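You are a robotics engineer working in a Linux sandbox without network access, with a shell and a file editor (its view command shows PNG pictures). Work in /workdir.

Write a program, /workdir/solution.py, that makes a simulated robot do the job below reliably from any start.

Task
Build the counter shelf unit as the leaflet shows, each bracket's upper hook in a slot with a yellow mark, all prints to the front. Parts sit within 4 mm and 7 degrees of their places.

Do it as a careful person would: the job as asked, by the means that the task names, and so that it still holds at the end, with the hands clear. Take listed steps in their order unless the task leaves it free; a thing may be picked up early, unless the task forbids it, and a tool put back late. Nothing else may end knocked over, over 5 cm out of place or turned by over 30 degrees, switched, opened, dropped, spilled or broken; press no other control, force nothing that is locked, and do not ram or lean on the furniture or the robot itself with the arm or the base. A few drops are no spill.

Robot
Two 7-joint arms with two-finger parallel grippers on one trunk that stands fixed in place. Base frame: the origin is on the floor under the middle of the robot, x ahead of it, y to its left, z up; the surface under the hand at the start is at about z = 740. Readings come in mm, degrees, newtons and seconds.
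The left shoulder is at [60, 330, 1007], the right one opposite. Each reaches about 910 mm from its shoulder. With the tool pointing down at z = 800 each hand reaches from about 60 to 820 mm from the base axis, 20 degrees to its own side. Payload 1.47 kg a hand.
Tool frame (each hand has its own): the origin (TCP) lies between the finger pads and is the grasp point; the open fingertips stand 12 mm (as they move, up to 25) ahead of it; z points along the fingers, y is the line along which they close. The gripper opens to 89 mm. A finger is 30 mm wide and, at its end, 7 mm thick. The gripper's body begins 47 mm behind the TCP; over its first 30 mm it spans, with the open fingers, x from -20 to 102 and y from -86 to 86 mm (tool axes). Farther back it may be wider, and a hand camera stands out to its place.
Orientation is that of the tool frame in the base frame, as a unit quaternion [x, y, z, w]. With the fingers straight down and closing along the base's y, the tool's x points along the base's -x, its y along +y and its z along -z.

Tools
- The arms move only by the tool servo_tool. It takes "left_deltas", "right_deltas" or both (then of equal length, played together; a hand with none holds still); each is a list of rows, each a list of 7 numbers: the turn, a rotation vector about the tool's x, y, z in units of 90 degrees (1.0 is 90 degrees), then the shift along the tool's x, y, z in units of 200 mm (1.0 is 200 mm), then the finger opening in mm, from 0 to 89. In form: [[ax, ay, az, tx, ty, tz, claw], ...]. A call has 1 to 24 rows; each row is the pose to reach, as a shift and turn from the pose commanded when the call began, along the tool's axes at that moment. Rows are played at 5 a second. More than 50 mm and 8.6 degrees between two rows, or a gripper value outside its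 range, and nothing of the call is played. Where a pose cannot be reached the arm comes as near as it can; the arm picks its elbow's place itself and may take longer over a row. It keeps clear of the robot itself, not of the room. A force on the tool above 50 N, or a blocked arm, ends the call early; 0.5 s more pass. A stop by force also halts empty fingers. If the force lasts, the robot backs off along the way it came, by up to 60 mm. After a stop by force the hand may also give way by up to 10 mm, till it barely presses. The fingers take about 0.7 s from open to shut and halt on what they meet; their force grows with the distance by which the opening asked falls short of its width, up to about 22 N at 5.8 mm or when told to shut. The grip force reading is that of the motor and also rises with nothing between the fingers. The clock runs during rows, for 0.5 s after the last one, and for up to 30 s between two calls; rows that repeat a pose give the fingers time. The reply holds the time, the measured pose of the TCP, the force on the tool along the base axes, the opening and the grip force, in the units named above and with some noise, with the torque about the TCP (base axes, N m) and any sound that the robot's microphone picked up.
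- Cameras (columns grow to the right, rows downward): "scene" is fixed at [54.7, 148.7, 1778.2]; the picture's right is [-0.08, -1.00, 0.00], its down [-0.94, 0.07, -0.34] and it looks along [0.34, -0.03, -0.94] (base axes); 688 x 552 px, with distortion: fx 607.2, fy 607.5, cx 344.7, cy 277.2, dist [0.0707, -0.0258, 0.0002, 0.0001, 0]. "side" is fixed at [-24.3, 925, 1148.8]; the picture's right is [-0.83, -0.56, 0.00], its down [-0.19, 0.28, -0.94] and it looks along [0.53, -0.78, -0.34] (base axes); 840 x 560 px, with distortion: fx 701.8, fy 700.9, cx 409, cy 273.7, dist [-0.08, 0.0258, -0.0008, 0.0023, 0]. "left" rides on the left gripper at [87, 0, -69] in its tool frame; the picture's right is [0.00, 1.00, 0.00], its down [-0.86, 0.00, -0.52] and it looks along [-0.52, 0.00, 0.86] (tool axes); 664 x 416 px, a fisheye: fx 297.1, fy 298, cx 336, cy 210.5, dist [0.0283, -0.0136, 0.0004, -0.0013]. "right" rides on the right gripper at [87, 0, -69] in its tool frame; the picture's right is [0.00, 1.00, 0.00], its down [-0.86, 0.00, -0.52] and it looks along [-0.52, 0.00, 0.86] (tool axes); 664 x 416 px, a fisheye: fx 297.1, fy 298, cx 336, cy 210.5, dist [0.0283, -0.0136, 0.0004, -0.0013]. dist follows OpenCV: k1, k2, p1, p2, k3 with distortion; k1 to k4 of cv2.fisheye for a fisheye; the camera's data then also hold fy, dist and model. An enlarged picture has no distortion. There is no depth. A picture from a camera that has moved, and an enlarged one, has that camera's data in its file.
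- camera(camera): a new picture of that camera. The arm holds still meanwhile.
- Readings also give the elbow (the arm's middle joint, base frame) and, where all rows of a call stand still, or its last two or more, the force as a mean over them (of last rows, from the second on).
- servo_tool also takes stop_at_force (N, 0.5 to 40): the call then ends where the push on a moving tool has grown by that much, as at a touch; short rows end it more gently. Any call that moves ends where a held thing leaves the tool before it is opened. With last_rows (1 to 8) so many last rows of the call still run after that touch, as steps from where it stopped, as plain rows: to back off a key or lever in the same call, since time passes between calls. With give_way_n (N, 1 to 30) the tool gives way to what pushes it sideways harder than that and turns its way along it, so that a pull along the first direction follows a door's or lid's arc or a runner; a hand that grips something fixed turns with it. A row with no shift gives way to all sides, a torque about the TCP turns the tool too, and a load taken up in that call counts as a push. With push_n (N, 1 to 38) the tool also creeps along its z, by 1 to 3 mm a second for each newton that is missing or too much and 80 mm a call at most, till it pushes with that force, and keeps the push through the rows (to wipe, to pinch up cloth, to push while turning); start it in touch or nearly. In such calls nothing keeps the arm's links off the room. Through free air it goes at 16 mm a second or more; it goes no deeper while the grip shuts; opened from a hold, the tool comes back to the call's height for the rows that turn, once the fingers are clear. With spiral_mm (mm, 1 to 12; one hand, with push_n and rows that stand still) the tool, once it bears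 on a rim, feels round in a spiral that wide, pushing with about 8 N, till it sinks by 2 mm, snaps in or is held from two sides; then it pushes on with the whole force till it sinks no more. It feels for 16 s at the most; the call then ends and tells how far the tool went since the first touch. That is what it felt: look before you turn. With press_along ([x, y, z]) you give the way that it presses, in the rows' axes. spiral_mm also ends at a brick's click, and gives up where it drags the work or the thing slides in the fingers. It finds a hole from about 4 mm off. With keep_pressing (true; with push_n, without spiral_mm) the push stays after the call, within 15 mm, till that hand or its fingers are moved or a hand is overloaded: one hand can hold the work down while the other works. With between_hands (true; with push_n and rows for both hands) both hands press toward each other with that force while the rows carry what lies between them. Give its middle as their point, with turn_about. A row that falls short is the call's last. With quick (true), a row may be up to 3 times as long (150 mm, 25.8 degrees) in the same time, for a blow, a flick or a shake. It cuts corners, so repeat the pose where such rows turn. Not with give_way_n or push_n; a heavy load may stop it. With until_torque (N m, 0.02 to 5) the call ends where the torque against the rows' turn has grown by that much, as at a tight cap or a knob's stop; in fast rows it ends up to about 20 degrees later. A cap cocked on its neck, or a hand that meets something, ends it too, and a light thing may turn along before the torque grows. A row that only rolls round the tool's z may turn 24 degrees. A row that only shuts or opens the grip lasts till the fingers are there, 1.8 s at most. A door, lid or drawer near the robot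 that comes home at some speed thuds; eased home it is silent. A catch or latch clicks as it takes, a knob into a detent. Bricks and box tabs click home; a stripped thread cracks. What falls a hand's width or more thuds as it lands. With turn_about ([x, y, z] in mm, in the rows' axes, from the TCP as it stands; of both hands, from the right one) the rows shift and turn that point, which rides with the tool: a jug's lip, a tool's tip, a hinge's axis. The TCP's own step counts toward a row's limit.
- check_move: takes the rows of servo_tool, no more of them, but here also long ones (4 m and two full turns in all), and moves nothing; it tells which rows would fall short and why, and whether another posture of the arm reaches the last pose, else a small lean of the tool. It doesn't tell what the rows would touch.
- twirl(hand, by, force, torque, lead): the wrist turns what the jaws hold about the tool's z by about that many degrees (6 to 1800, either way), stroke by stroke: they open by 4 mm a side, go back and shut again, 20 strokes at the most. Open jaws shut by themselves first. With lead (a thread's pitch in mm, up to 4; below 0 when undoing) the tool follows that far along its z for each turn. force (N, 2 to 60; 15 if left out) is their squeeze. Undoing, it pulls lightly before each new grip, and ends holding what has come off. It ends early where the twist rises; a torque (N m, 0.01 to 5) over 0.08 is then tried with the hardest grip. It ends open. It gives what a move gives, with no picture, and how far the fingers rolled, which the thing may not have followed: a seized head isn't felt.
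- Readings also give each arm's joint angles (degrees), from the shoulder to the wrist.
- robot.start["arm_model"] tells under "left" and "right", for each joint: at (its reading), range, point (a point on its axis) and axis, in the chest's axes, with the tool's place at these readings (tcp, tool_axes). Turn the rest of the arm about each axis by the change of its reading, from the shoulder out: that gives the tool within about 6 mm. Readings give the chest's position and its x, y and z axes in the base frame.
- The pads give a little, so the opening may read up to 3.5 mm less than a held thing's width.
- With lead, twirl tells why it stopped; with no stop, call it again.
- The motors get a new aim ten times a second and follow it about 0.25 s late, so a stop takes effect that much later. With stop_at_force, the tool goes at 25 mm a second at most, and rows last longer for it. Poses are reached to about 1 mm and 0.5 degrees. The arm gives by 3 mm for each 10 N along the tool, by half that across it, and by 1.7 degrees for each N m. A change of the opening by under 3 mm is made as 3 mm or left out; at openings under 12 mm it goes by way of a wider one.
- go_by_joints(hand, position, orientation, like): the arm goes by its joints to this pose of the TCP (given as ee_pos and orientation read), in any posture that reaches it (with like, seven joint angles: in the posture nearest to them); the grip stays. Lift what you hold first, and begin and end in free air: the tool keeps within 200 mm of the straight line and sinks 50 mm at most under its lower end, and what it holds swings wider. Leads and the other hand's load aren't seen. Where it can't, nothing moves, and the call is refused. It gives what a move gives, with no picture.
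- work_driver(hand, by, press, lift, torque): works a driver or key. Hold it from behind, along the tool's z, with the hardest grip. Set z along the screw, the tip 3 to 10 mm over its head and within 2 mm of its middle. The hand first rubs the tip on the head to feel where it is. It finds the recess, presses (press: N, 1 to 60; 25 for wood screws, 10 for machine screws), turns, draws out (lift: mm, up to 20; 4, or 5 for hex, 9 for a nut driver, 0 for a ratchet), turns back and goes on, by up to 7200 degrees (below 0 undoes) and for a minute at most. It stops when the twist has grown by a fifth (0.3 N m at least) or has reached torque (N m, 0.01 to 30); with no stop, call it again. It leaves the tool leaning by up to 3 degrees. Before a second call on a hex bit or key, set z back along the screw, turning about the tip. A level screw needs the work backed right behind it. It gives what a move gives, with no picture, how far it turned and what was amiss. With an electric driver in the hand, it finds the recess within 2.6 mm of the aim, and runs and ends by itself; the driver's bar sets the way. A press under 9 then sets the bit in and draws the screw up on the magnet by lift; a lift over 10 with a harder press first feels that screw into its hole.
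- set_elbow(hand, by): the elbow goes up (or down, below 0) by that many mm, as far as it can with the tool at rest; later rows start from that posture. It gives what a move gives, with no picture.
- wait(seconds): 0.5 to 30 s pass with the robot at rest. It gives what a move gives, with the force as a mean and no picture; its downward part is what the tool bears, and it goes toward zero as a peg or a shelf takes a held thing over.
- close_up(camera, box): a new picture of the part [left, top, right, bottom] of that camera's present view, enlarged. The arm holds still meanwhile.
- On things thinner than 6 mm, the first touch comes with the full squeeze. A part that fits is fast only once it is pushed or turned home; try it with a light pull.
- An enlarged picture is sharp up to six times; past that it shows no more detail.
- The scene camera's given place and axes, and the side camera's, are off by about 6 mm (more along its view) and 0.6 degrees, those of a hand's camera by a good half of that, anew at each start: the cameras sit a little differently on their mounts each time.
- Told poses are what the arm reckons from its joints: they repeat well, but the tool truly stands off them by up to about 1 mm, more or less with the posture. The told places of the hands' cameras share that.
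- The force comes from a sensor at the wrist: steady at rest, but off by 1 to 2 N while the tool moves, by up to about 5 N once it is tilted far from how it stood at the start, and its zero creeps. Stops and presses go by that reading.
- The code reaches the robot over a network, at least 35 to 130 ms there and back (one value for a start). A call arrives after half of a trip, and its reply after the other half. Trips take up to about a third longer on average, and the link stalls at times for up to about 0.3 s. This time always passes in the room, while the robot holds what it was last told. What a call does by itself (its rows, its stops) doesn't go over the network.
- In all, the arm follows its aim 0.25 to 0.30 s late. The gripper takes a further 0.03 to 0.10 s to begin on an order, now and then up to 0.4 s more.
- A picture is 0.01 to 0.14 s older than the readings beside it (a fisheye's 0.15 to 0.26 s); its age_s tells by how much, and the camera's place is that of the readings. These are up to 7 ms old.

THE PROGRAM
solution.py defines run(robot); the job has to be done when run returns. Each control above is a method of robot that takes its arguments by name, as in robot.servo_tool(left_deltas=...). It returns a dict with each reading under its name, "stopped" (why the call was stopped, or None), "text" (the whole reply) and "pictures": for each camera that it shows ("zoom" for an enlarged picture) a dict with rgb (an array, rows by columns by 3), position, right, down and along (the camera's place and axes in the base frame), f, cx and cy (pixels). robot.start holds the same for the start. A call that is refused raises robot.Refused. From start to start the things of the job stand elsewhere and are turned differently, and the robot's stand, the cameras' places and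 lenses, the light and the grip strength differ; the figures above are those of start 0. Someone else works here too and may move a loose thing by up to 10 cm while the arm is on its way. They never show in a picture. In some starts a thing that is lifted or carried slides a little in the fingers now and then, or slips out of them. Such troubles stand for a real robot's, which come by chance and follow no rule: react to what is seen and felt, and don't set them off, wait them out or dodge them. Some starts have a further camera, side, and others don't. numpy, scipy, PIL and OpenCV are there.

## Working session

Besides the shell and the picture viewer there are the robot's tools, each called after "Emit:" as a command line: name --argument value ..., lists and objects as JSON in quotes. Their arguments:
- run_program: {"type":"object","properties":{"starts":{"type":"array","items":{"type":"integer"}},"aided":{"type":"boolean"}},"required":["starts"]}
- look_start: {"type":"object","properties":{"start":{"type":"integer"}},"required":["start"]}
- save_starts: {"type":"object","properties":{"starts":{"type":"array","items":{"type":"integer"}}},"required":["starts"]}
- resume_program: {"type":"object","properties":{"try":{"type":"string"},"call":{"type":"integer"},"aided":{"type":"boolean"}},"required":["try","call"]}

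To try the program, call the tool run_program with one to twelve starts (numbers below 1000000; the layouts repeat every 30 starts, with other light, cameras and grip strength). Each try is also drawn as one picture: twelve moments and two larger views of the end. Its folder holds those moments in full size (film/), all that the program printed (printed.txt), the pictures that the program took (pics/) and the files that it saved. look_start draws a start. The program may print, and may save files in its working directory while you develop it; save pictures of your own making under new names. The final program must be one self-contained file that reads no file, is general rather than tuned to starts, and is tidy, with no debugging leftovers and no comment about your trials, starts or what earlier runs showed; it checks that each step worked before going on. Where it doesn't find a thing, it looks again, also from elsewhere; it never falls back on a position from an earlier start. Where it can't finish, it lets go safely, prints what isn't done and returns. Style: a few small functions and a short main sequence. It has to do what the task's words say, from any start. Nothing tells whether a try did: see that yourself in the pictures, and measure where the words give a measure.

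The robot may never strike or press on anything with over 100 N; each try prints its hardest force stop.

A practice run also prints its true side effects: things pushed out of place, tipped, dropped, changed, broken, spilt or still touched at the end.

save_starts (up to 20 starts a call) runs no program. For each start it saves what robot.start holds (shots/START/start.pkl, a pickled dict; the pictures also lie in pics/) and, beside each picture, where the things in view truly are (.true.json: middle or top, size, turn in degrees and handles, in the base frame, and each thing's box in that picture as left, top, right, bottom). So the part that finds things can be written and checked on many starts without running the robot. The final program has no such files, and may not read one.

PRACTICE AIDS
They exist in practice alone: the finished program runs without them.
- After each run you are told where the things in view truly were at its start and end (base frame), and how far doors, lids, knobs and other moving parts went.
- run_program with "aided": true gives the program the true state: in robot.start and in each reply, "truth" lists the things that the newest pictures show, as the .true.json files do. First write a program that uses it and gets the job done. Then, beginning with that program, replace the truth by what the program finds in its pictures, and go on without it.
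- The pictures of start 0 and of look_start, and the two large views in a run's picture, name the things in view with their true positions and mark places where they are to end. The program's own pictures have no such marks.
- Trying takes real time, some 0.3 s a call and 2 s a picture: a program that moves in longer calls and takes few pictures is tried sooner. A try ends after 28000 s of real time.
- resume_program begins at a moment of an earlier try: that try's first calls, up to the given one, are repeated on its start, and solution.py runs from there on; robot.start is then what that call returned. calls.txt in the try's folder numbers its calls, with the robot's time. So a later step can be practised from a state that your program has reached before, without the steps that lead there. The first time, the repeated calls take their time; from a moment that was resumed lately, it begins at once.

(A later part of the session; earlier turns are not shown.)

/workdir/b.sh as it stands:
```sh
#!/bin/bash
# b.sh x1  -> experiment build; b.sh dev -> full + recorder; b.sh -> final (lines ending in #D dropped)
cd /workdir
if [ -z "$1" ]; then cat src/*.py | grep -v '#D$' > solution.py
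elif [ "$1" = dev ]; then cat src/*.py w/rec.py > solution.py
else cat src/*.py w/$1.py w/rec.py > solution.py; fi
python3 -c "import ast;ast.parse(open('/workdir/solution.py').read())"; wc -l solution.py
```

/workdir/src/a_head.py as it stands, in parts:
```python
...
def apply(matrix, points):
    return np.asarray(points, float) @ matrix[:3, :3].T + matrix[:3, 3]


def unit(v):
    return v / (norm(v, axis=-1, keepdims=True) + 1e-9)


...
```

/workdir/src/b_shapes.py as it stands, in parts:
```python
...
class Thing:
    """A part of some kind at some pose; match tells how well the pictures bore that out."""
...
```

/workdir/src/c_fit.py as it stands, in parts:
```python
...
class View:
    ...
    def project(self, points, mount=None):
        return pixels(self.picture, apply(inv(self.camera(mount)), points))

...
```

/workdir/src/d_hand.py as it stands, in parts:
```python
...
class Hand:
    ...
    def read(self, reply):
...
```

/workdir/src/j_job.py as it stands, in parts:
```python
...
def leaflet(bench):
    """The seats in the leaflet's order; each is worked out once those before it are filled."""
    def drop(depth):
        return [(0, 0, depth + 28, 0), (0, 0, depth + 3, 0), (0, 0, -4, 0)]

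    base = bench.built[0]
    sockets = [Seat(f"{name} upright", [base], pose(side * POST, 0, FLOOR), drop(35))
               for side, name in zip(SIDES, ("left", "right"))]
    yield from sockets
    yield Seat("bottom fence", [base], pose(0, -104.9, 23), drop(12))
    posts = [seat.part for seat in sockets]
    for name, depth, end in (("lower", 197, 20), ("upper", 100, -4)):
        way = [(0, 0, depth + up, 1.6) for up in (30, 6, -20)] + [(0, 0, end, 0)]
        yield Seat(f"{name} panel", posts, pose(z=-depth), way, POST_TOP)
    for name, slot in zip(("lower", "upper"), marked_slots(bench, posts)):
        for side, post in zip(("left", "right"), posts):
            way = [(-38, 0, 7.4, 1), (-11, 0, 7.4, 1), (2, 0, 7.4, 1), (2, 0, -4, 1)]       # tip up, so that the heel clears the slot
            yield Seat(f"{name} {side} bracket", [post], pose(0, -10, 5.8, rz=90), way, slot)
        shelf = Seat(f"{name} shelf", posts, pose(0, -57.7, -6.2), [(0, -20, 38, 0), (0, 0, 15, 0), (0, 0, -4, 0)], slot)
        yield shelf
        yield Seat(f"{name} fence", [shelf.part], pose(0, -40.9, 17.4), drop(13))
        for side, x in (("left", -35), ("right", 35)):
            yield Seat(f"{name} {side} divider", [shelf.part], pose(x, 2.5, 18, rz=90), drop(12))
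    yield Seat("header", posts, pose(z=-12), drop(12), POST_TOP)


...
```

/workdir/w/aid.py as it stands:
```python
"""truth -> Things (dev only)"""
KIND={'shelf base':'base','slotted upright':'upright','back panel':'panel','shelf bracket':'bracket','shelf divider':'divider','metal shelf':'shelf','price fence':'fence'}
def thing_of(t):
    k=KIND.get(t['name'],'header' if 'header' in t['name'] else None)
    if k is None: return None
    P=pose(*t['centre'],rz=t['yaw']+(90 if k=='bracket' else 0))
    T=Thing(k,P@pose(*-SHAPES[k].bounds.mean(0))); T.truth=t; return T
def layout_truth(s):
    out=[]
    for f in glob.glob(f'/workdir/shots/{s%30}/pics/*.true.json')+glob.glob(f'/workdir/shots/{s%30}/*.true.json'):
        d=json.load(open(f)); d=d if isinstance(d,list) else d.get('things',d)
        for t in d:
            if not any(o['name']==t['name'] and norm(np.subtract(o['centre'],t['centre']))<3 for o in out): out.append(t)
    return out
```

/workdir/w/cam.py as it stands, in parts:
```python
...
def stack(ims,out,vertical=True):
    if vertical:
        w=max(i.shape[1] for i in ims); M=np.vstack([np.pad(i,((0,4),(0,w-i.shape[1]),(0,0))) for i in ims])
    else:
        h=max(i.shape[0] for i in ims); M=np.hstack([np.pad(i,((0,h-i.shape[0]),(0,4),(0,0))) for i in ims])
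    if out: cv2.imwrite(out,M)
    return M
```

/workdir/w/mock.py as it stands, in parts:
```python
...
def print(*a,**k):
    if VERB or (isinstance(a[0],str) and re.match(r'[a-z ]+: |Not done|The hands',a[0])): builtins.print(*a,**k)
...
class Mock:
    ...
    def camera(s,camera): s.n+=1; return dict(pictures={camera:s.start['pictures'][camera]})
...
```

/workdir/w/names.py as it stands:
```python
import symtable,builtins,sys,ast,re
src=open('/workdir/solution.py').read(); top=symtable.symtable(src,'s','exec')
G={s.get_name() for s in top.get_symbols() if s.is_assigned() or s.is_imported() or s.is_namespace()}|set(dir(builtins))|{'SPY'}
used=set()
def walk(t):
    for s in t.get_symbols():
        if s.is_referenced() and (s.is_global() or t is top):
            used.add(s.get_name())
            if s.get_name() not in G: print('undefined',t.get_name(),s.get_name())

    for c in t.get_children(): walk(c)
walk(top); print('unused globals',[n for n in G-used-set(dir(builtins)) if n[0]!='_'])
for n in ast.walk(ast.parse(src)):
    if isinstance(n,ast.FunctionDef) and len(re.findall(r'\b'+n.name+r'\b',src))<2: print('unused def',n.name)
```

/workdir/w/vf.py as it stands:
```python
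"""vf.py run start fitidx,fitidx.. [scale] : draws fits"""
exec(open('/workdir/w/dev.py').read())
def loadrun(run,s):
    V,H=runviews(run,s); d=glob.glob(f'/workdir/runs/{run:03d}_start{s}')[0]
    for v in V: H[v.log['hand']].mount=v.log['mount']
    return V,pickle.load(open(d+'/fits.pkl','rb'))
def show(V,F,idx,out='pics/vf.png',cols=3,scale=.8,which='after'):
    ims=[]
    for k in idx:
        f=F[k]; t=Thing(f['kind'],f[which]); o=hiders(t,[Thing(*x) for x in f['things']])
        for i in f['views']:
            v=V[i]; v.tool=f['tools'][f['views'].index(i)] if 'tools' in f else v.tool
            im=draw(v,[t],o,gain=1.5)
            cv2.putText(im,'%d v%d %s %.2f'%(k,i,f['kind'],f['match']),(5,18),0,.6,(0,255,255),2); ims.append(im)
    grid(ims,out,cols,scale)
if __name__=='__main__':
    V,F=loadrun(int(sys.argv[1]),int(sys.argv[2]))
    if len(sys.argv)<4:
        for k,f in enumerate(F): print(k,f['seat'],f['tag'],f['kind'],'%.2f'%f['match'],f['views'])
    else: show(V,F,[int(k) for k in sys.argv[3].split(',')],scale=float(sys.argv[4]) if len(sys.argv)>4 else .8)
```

View /workdir/runs/040_start244/film.png

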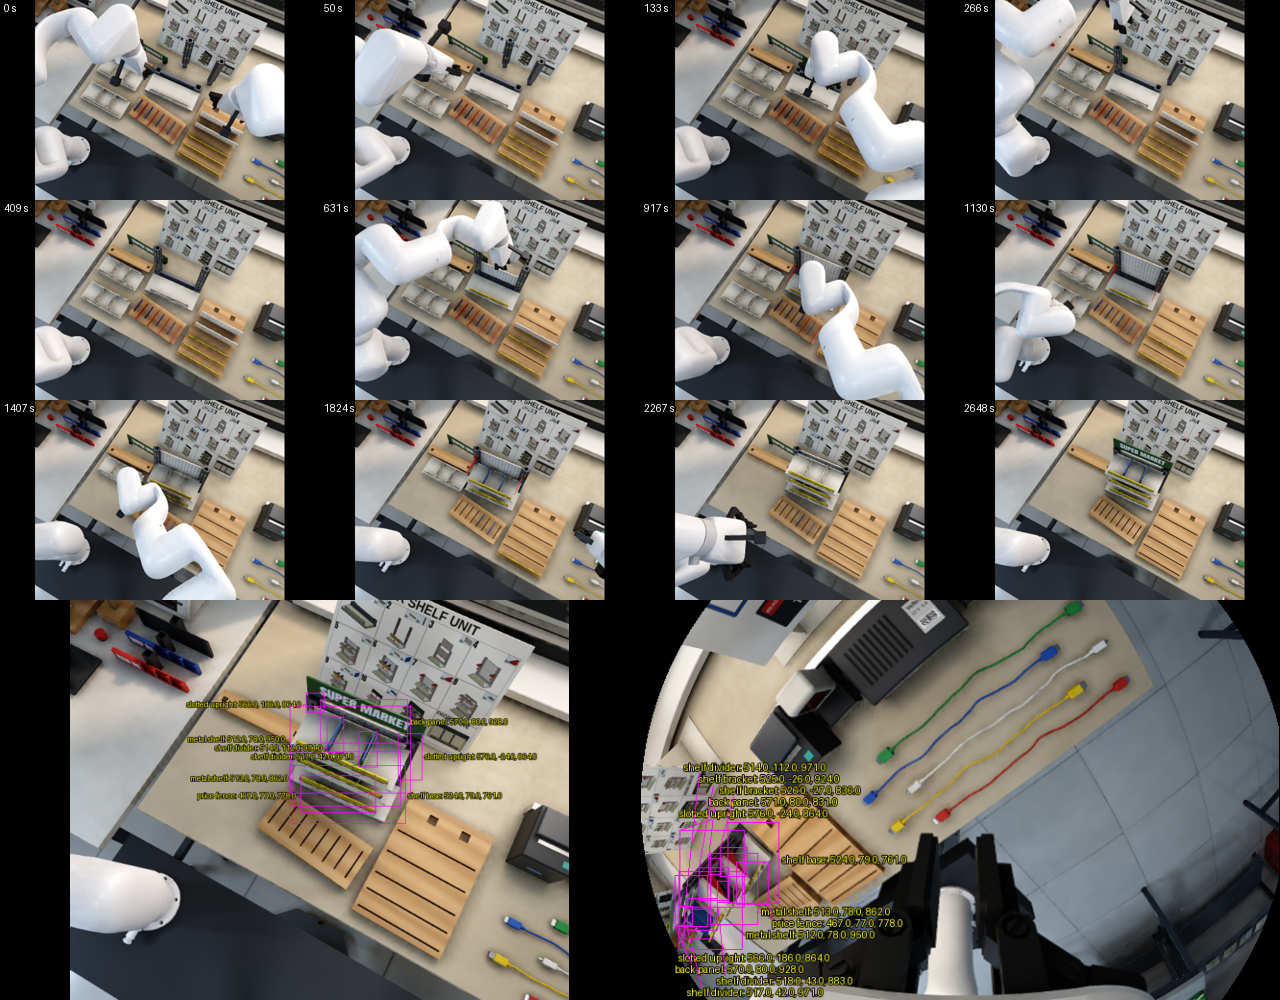

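```bash
cd /workdir && cat w/rec.py | head -70; ls runs/040_start241/film | tail -5; cat w/vv.py; cat w/st.py | head -40
```

```text
# ---- dev recorder
import pickle as _pk, time as _tm, builtins as _bi, traceback as _tb
def print(*a,**k):
    with open('log.txt','a') as f: _bi.print(*a,**k,file=f)
np.set_printoptions(precision=2,suppress=True,linewidth=200)
_LOG=[]; _TRUTH=[None]; _TAG=['']; _FITS=[]; _B=[None]
_look0=Hand.look
def _look(self,at=None):
    v=_look0(self,at); v.index=len(_LOG)
    _LOG.append(dict(pic={k:x for k,x in v.picture.items() if k!='rgb'},hand=self.name,tool=v.tool,opening=self.opening,blocks=list(v.blocks),mload=(self.mate.load.kind,self.mate.pose@self.mate.load.pose) if self.mate.load else None,mount=self.mount.copy(),joints=self.joints,tag=_TAG[0],truth=_TRUTH[0],load=(self.load.kind,self.load.pose) if self.load else None,call=SPY.n))
    _pk.dump(_LOG,open('views.pkl','wb')); return v
Hand.look=_look
def note(thing,found,views,tag=''):
    print('  fit',tag,thing.kind,'%.2f'%found.match,vector(inv(thing.pose)@found.pose),'v',[v.index for v in views])
    _FITS.append(dict(kind=thing.kind,before=thing.pose,after=found.pose,match=found.match,views=[v.index for v in views],tools=[v.tool for v in views],tag=tag,seat=_TAG[0],things=[(t.kind,t.pose) for t in _B[0].things() if t is not thing]))
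    _pk.dump(_FITS,open('fits.pkl','wb'))
def begin(bench): _B[0]=bench; _TAG[0]='survey'
def mark(bench,seat):
    _TAG[0]=seat.name
    if seat.name=='left upright': print([(t.kind[:3],round(t.match,2)) for t in bench.things()],[h.mount for h in bench.hands])
    print('==',seat.name,'call',SPY.n,'t',SPY.time,'cpu %.0f'%_tm.process_time())
    st=lambda L:[(t.kind,t.pose,t.inspected,t.marks) for t in L]
    _pk.dump(dict(call=SPY.n,start=dict(arm_model=SPY.start['arm_model'],pictures={h.name:{k:x for k,x in h.lens.items() if k!='rgb'} for h in bench.hands}),loose=st(bench.loose),built=st(bench.built),fixed=st(bench.fixed),area=bench.area,hands=[(h.mount,h.claw) for h in bench.hands]),open('state_%s.pkl'%seat.name.replace(' ','_'),'wb'))
class _Spy:
    def __init__(s,r): s.r=r; s.start=r.start; s.Refused=r.Refused; s.n=0; s.time=0
    def __getattr__(s,k):
        f=getattr(s.r,k)
        def g(**kw):
            r=f(**kw); s.n+=1; s.kw=kw; s.time=r.get('time',s.time); s.last=r
            if r.get('truth'): _TRUTH[0]=r['truth']
            if r.get('stopped'): print('   [%d] stop: %s'%(s.n,r['stopped'][:80]))
            return r
        return g
_run0=run
def run(robot):
    global SPY
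    SPY=_Spy(robot); t=_tm.time(); c=_tm.process_time()
    _pk.dump(robot.start.get('truth'),open('truth.pkl','wb'))
    try: _run0(SPY)
    except Exception as e: print(_tb.format_exc()[-900:]); _bi.print('EXC',_TAG[0],repr(e)[:150])
    finally: print('calls',SPY.n,'sim',SPY.time,'real %.0f cpu %.0f'%(_tm.time()-t,_tm.process_time()-c))
cv2.setNumThreads(1)
try:
    import ctypes as _ct
        _d=_ct.CDLL(_l)
        for _n in ('openblas_set_num_threads','scipy_openblas_set_num_threads64_','scipy_openblas_set_num_threads','openblas_set_num_threads64_'):
            if hasattr(_d,_n): getattr(_d,_n)(1)
except Exception: pass
07_1064s.png
08_1313s.png
09_1618s.png
10_1991s.png
11_2393s.png
"""vv.py run:start:view,view ... : draws the (non-ref) fits that used these views, before (red) and after (green)"""
__name__='x'; exec(open('/workdir/w/vf.py').read()); ims=[]
for a in sys.argv[1:]:
    run,s,vs=a.split(':'); V,F=loadrun(int(run),int(s))
    for i in map(int,vs.split(',')):
        f=[f for f in F if i in f['views'] and f['tag']!='ref']; v=V[i]
        if not f: ims.append(draw(v,[],gain=1.5)); continue
        f=f[-1]; v.tool=f['tools'][f['views'].index(i)]; t=Thing(f['kind'],f['after']); o=hiders(t,[Thing(*x) for x in f['things']])
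        im=draw(v,[t],o,gain=1.5); b=Thing(f['kind'],f['before']); e=apply(b.pose,b.shape.edges).mean(1)
        if distance(b,t)>2:
            for u,w in v.project(e[v.sees(e,[b,*o])]): cv2.circle(im,(int(u*16),int(w*16)),10,(0,0,255),-1,cv2.LINE_AA,4)
        cv2.putText(im,'%s v%d %s %.2f'%(s,i,f['kind'],f['match']),(5,18),0,.6,(0,255,255),2); ims.append(im)
grid(ims,'pics/a.png',3,.9)
__name__='x'
exec(open('/workdir/w/vf.py').read())
class Rb: pass
def state(run,s,name):
    r=Rb(); r.start=pickle.load(open(f'/workdir/shots/{s%30}/start.pkl','rb')); b=Bench(r)
    d=pickle.load(open(f'/workdir/runs/{run:03d}_start{s}/state_{name}.pkl','rb'))
    def mk(L):
        out=[]
        for k,p,i,m in L:
            t=Thing(k,p); t.inspected,t.marks,t.match=i,m,.6; out.append(t)
        return out
    b.loose,b.built,b.fixed,b.area=mk(d['loose']),mk(d['built']),mk(d['fixed']),d['area']
    for h,(m,c) in zip(b.hands,d['hands']): h.mount,h.claw=m,c
    b.floor=TABLE; it=leaflet(b)
    for t in b.built[1:]+[None]:
        seat=next(it); seat.part=t
    return b,seat
def atfit(run,s,k,name):
    """bench as at the k-th fit; returns bench, seat, fitted thing"""
    b,seat=state(run,s,name); f=pickle.load(open(f'/workdir/runs/{run:03d}_start{s}/fits.pkl','rb'))[k]; b.floor=TABLE
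    t=Thing(f['kind'],f['after']); n=len(b.built)+1
    b.loose=[Thing(*x) for x in f['things'][:-n]]+[t]
    for x in b.things(): x.match=.6
    return b,seat,t
```

```bash
cd /workdir && python3 - <<'E'
import pickle,glob,cv2
im=cv2.imread(sorted(glob.glob('runs/040_start241/film/*'))[-1]); print(im.shape)
import os; print(sorted(os.listdir('runs/040_start241/pics'))[:8], sorted(os.listdir('runs/040_start241/pics'))[-4:])
E
cat > w/end.py <<'E'
"""end.py RUN : contact sheet of the finished units (last film frame, cropped), plus base yaw"""
import sys,glob,cv2,numpy as np,json,os
ims=[]
for d in sorted(glob.glob('/workdir/runs/%03d_start*'%int(sys.argv[1]))):
    im=cv2.imread(sorted(glob.glob(d+'/film/*'))[-1]); h,w=im.shape[:2]
    hsv=cv2.cvtColor(im,cv2.COLOR_BGR2HSV).astype(int)
    first=cv2.imread(sorted(glob.glob(d+'/film/*'))[0])
    y=((hsv[...,0]>20)&(hsv[...,0]<35)&(hsv[...,1]>150)&(hsv[...,2]>70)&(np.abs(im.astype(int)-first).sum(-1)>60)).astype(np.float32)
    y=cv2.GaussianBlur(y,(0,0),22); cy,cx=np.unravel_index(y.argmax(),y.shape); r=int(w*.135)
    c=cv2.getRectSubPix(im,(2*r,2*r),(float(cx),float(cy)-r*.2)); c=cv2.resize(c,(300,300),interpolation=cv2.INTER_CUBIC)
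    cv2.putText(c,d.split('start')[-1],(4,18),0,.6,(0,0,255),2); ims.append(c)
while len(ims)%4: ims.append(np.zeros_like(ims[0]))
cv2.imwrite('/workdir/pics/a.png',np.vstack([np.hstack(ims[i:i+4]) for i in range(0,len(ims),4)]))
E
python3 w/end.py 40
```

```text
(400, 640, 3)
['000_left.json', '000_left.png', '000_right.json', '000_right.png', '000_scene.json', '000_scene.png', '000_side.json', '000_side.png'] ['994_zoom.json', '994_zoom.png', '998_zoom.json', '998_zoom.png']
```

View /workdir/pics/a.png

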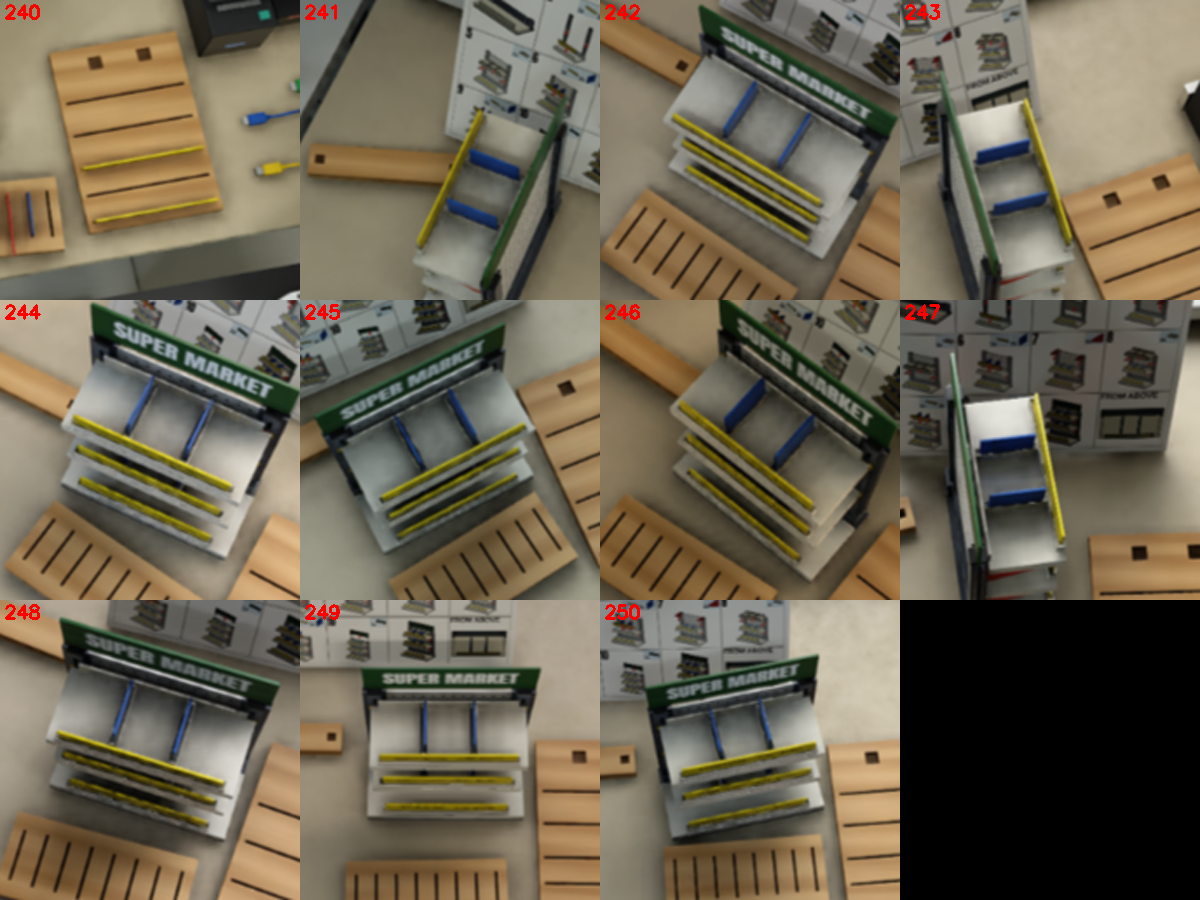

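```bash
cd /workdir && cat w/vf.py | head -40; cat > w/prints.py <<'E'
"""prints.py RUN : front faces of the seated fences and header, rectified (needs the dev recorder)"""
__name__='x'; exec(open('/workdir/w/vf.py').read()); import glob
rows=[]
for d in sorted(glob.glob('/workdir/runs/%03d_start*'%int(sys.argv[1]))):
    s=int(d.split('start')[-1]); V,F=loadrun(int(sys.argv[1]),s); row=[]
    for name in ('bottom fence','lower fence','upper fence','header'):
        f=[f for f in F if f['seat']==name and f['tag']=='seated']; tile=np.zeros((56,300,3),np.uint8)
        if f:
            f=f[-1]; t=Thing(f['kind'],f['after']); (x0,y0,z0),(x1,y1,z1)=t.shape.boxes[0] if name=='header' else t.shape.bounds
            v=max((V[i] for i in f['views']),key=lambda v:-unit(apply(inv(t.pose),v.camera()[:3,3])-t.shape.bounds.mean(0))[1])
            X,Z=np.meshgrid(np.linspace(x0,x1,296),np.linspace(z1,z0,52)); p=v.project(apply(t.pose,np.stack([X,0*X+y0,Z],-1).reshape(-1,3))).reshape(52,296,2).astype(np.float32)
            im=cv2.remap(np.ascontiguousarray(v.picture['rgb'][...,2::-1]),p[...,0],p[...,1],cv2.INTER_LINEAR).astype(float)
            tile[2:54,2:298]=np.clip(im*200/np.percentile(im,95),0,255)
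        row.append(tile)
    lab=np.zeros((56,44,3),np.uint8); cv2.putText(lab,str(s),(2,34),0,.55,(0,255,255),1); rows.append(np.hstack([lab]+row)); del V
cv2.imwrite('/workdir/pics/a.png',np.vstack(rows))
E
OMP_NUM_THREADS=1 python3 w/prints.py 40
```

```text
"""vf.py run start fitidx,fitidx.. [scale] : draws fits"""
exec(open('/workdir/w/dev.py').read())
def loadrun(run,s):
    V,H=runviews(run,s); d=glob.glob(f'/workdir/runs/{run:03d}_start{s}')[0]
    for v in V: H[v.log['hand']].mount=v.log['mount']
    return V,pickle.load(open(d+'/fits.pkl','rb'))
def show(V,F,idx,out='pics/vf.png',cols=3,scale=.8,which='after'):
    ims=[]
    for k in idx:
        f=F[k]; t=Thing(f['kind'],f[which]); o=hiders(t,[Thing(*x) for x in f['things']])
        for i in f['views']:
            v=V[i]; v.tool=f['tools'][f['views'].index(i)] if 'tools' in f else v.tool
            im=draw(v,[t],o,gain=1.5)
            cv2.putText(im,'%d v%d %s %.2f'%(k,i,f['kind'],f['match']),(5,18),0,.6,(0,255,255),2); ims.append(im)
    grid(ims,out,cols,scale)
if __name__=='__main__':
    V,F=loadrun(int(sys.argv[1]),int(sys.argv[2]))
    if len(sys.argv)<4:
        for k,f in enumerate(F): print(k,f['seat'],f['tag'],f['kind'],'%.2f'%f['match'],f['views'])
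    else: show(V,F,[int(k) for k in sys.argv[3].split(',')],scale=float(sys.argv[4]) if len(sys.argv)>4 else .8)
```

View /workdir/pics/a.png

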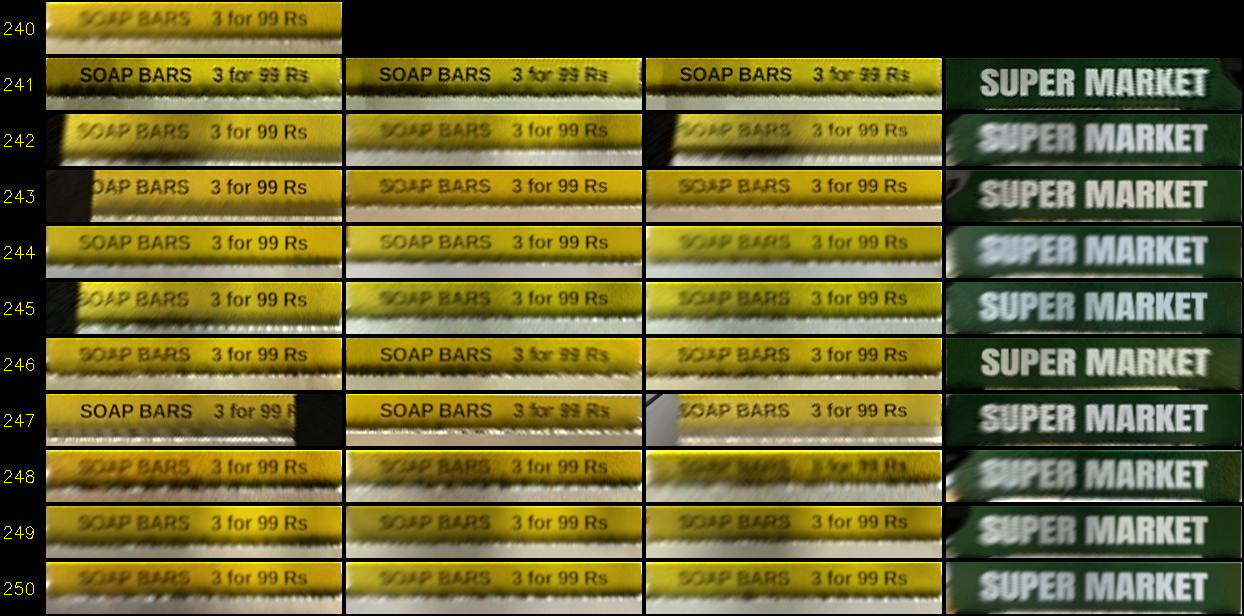

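```bash
cd /workdir
cp -r src old/src_042 && ./b.sh dev && python3 w/names.py && OMP_NUM_THREADS=1 timeout 500 python3 w/mock.py 7 | tail -3
```

```text
2125 solution.py
unused globals []
unused def __getattr__
lower left bracket: the lower left bracket does not go in
lower left bracket: the lower left bracket does not go in
7 5  uR uR uL uL fL fL pL pL pL pL bR bR FAIL the lower left bracket could not be set calls 1394 rows 5975 strain 0.93 97s
```

```bash
cd /workdir && grep -n "def \|exec" w/mock.py | head -30
```

```text
2:exec(open('/workdir/w/dev.py').read()); exec(open('/workdir/w/aid.py').read()); import time,os,builtins,traceback
4:def print(*a,**k):
6:def note(*a): pass
7:def fit(thing,views,others,spread):
9:def printed(*a): return 0
10:def yellowness(*a): return np.array([0,0,2,0,0,0,2,0.])
11:def look_round(*a): pass
12:def feel_in(hand,seat): hand.move(seat.tool(hand.load.pose,seat.end))
15:    def __init__(s,st): s.start=st; s.r={k:v for k,v in st.items()}; s.r['stopped']=None; s.n=0; s.rows=0; s.P={}; s.worst=0
16:    def servo_tool(s,**kw):
29:    def wait(s,**k): s.n+=1; return s.r
31:    def check_move(s,**k): return dict(text="ok")
32:    def camera(s,camera): s.n+=1; return dict(pictures={camera:s.start['pictures'][camera]})
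33:    def close_up(s,camera,box): s.n+=1; return dict(pictures={'zoom':s.start['pictures'][camera]})
34:def make(s):
47:def choose(bench,seat):
50:def hand_over(b,g,s): LINE[0]+='>'; return _ho(b,g,s)
```

```bash
cd /workdir && sed -i '11a def hooked(*a): return True' w/mock.py && OMP_NUM_THREADS=1 timeout 500 python3 w/mock.py 7 | tail -3; ./b.sh dev; df -h /workdir | tail -1
```

```text
7 5  uR uR uL uL fL fL pL pL pL pL bR bR bR bR sL sL sL fL fL dR dR dL dL bR bR bL bL sL fL fL dL dL dL dL hL hL calls 1044 rows 4472 strain 0.99 140s
2125 solution.py
/dev/vda        252G   14G   69G  17% /
```

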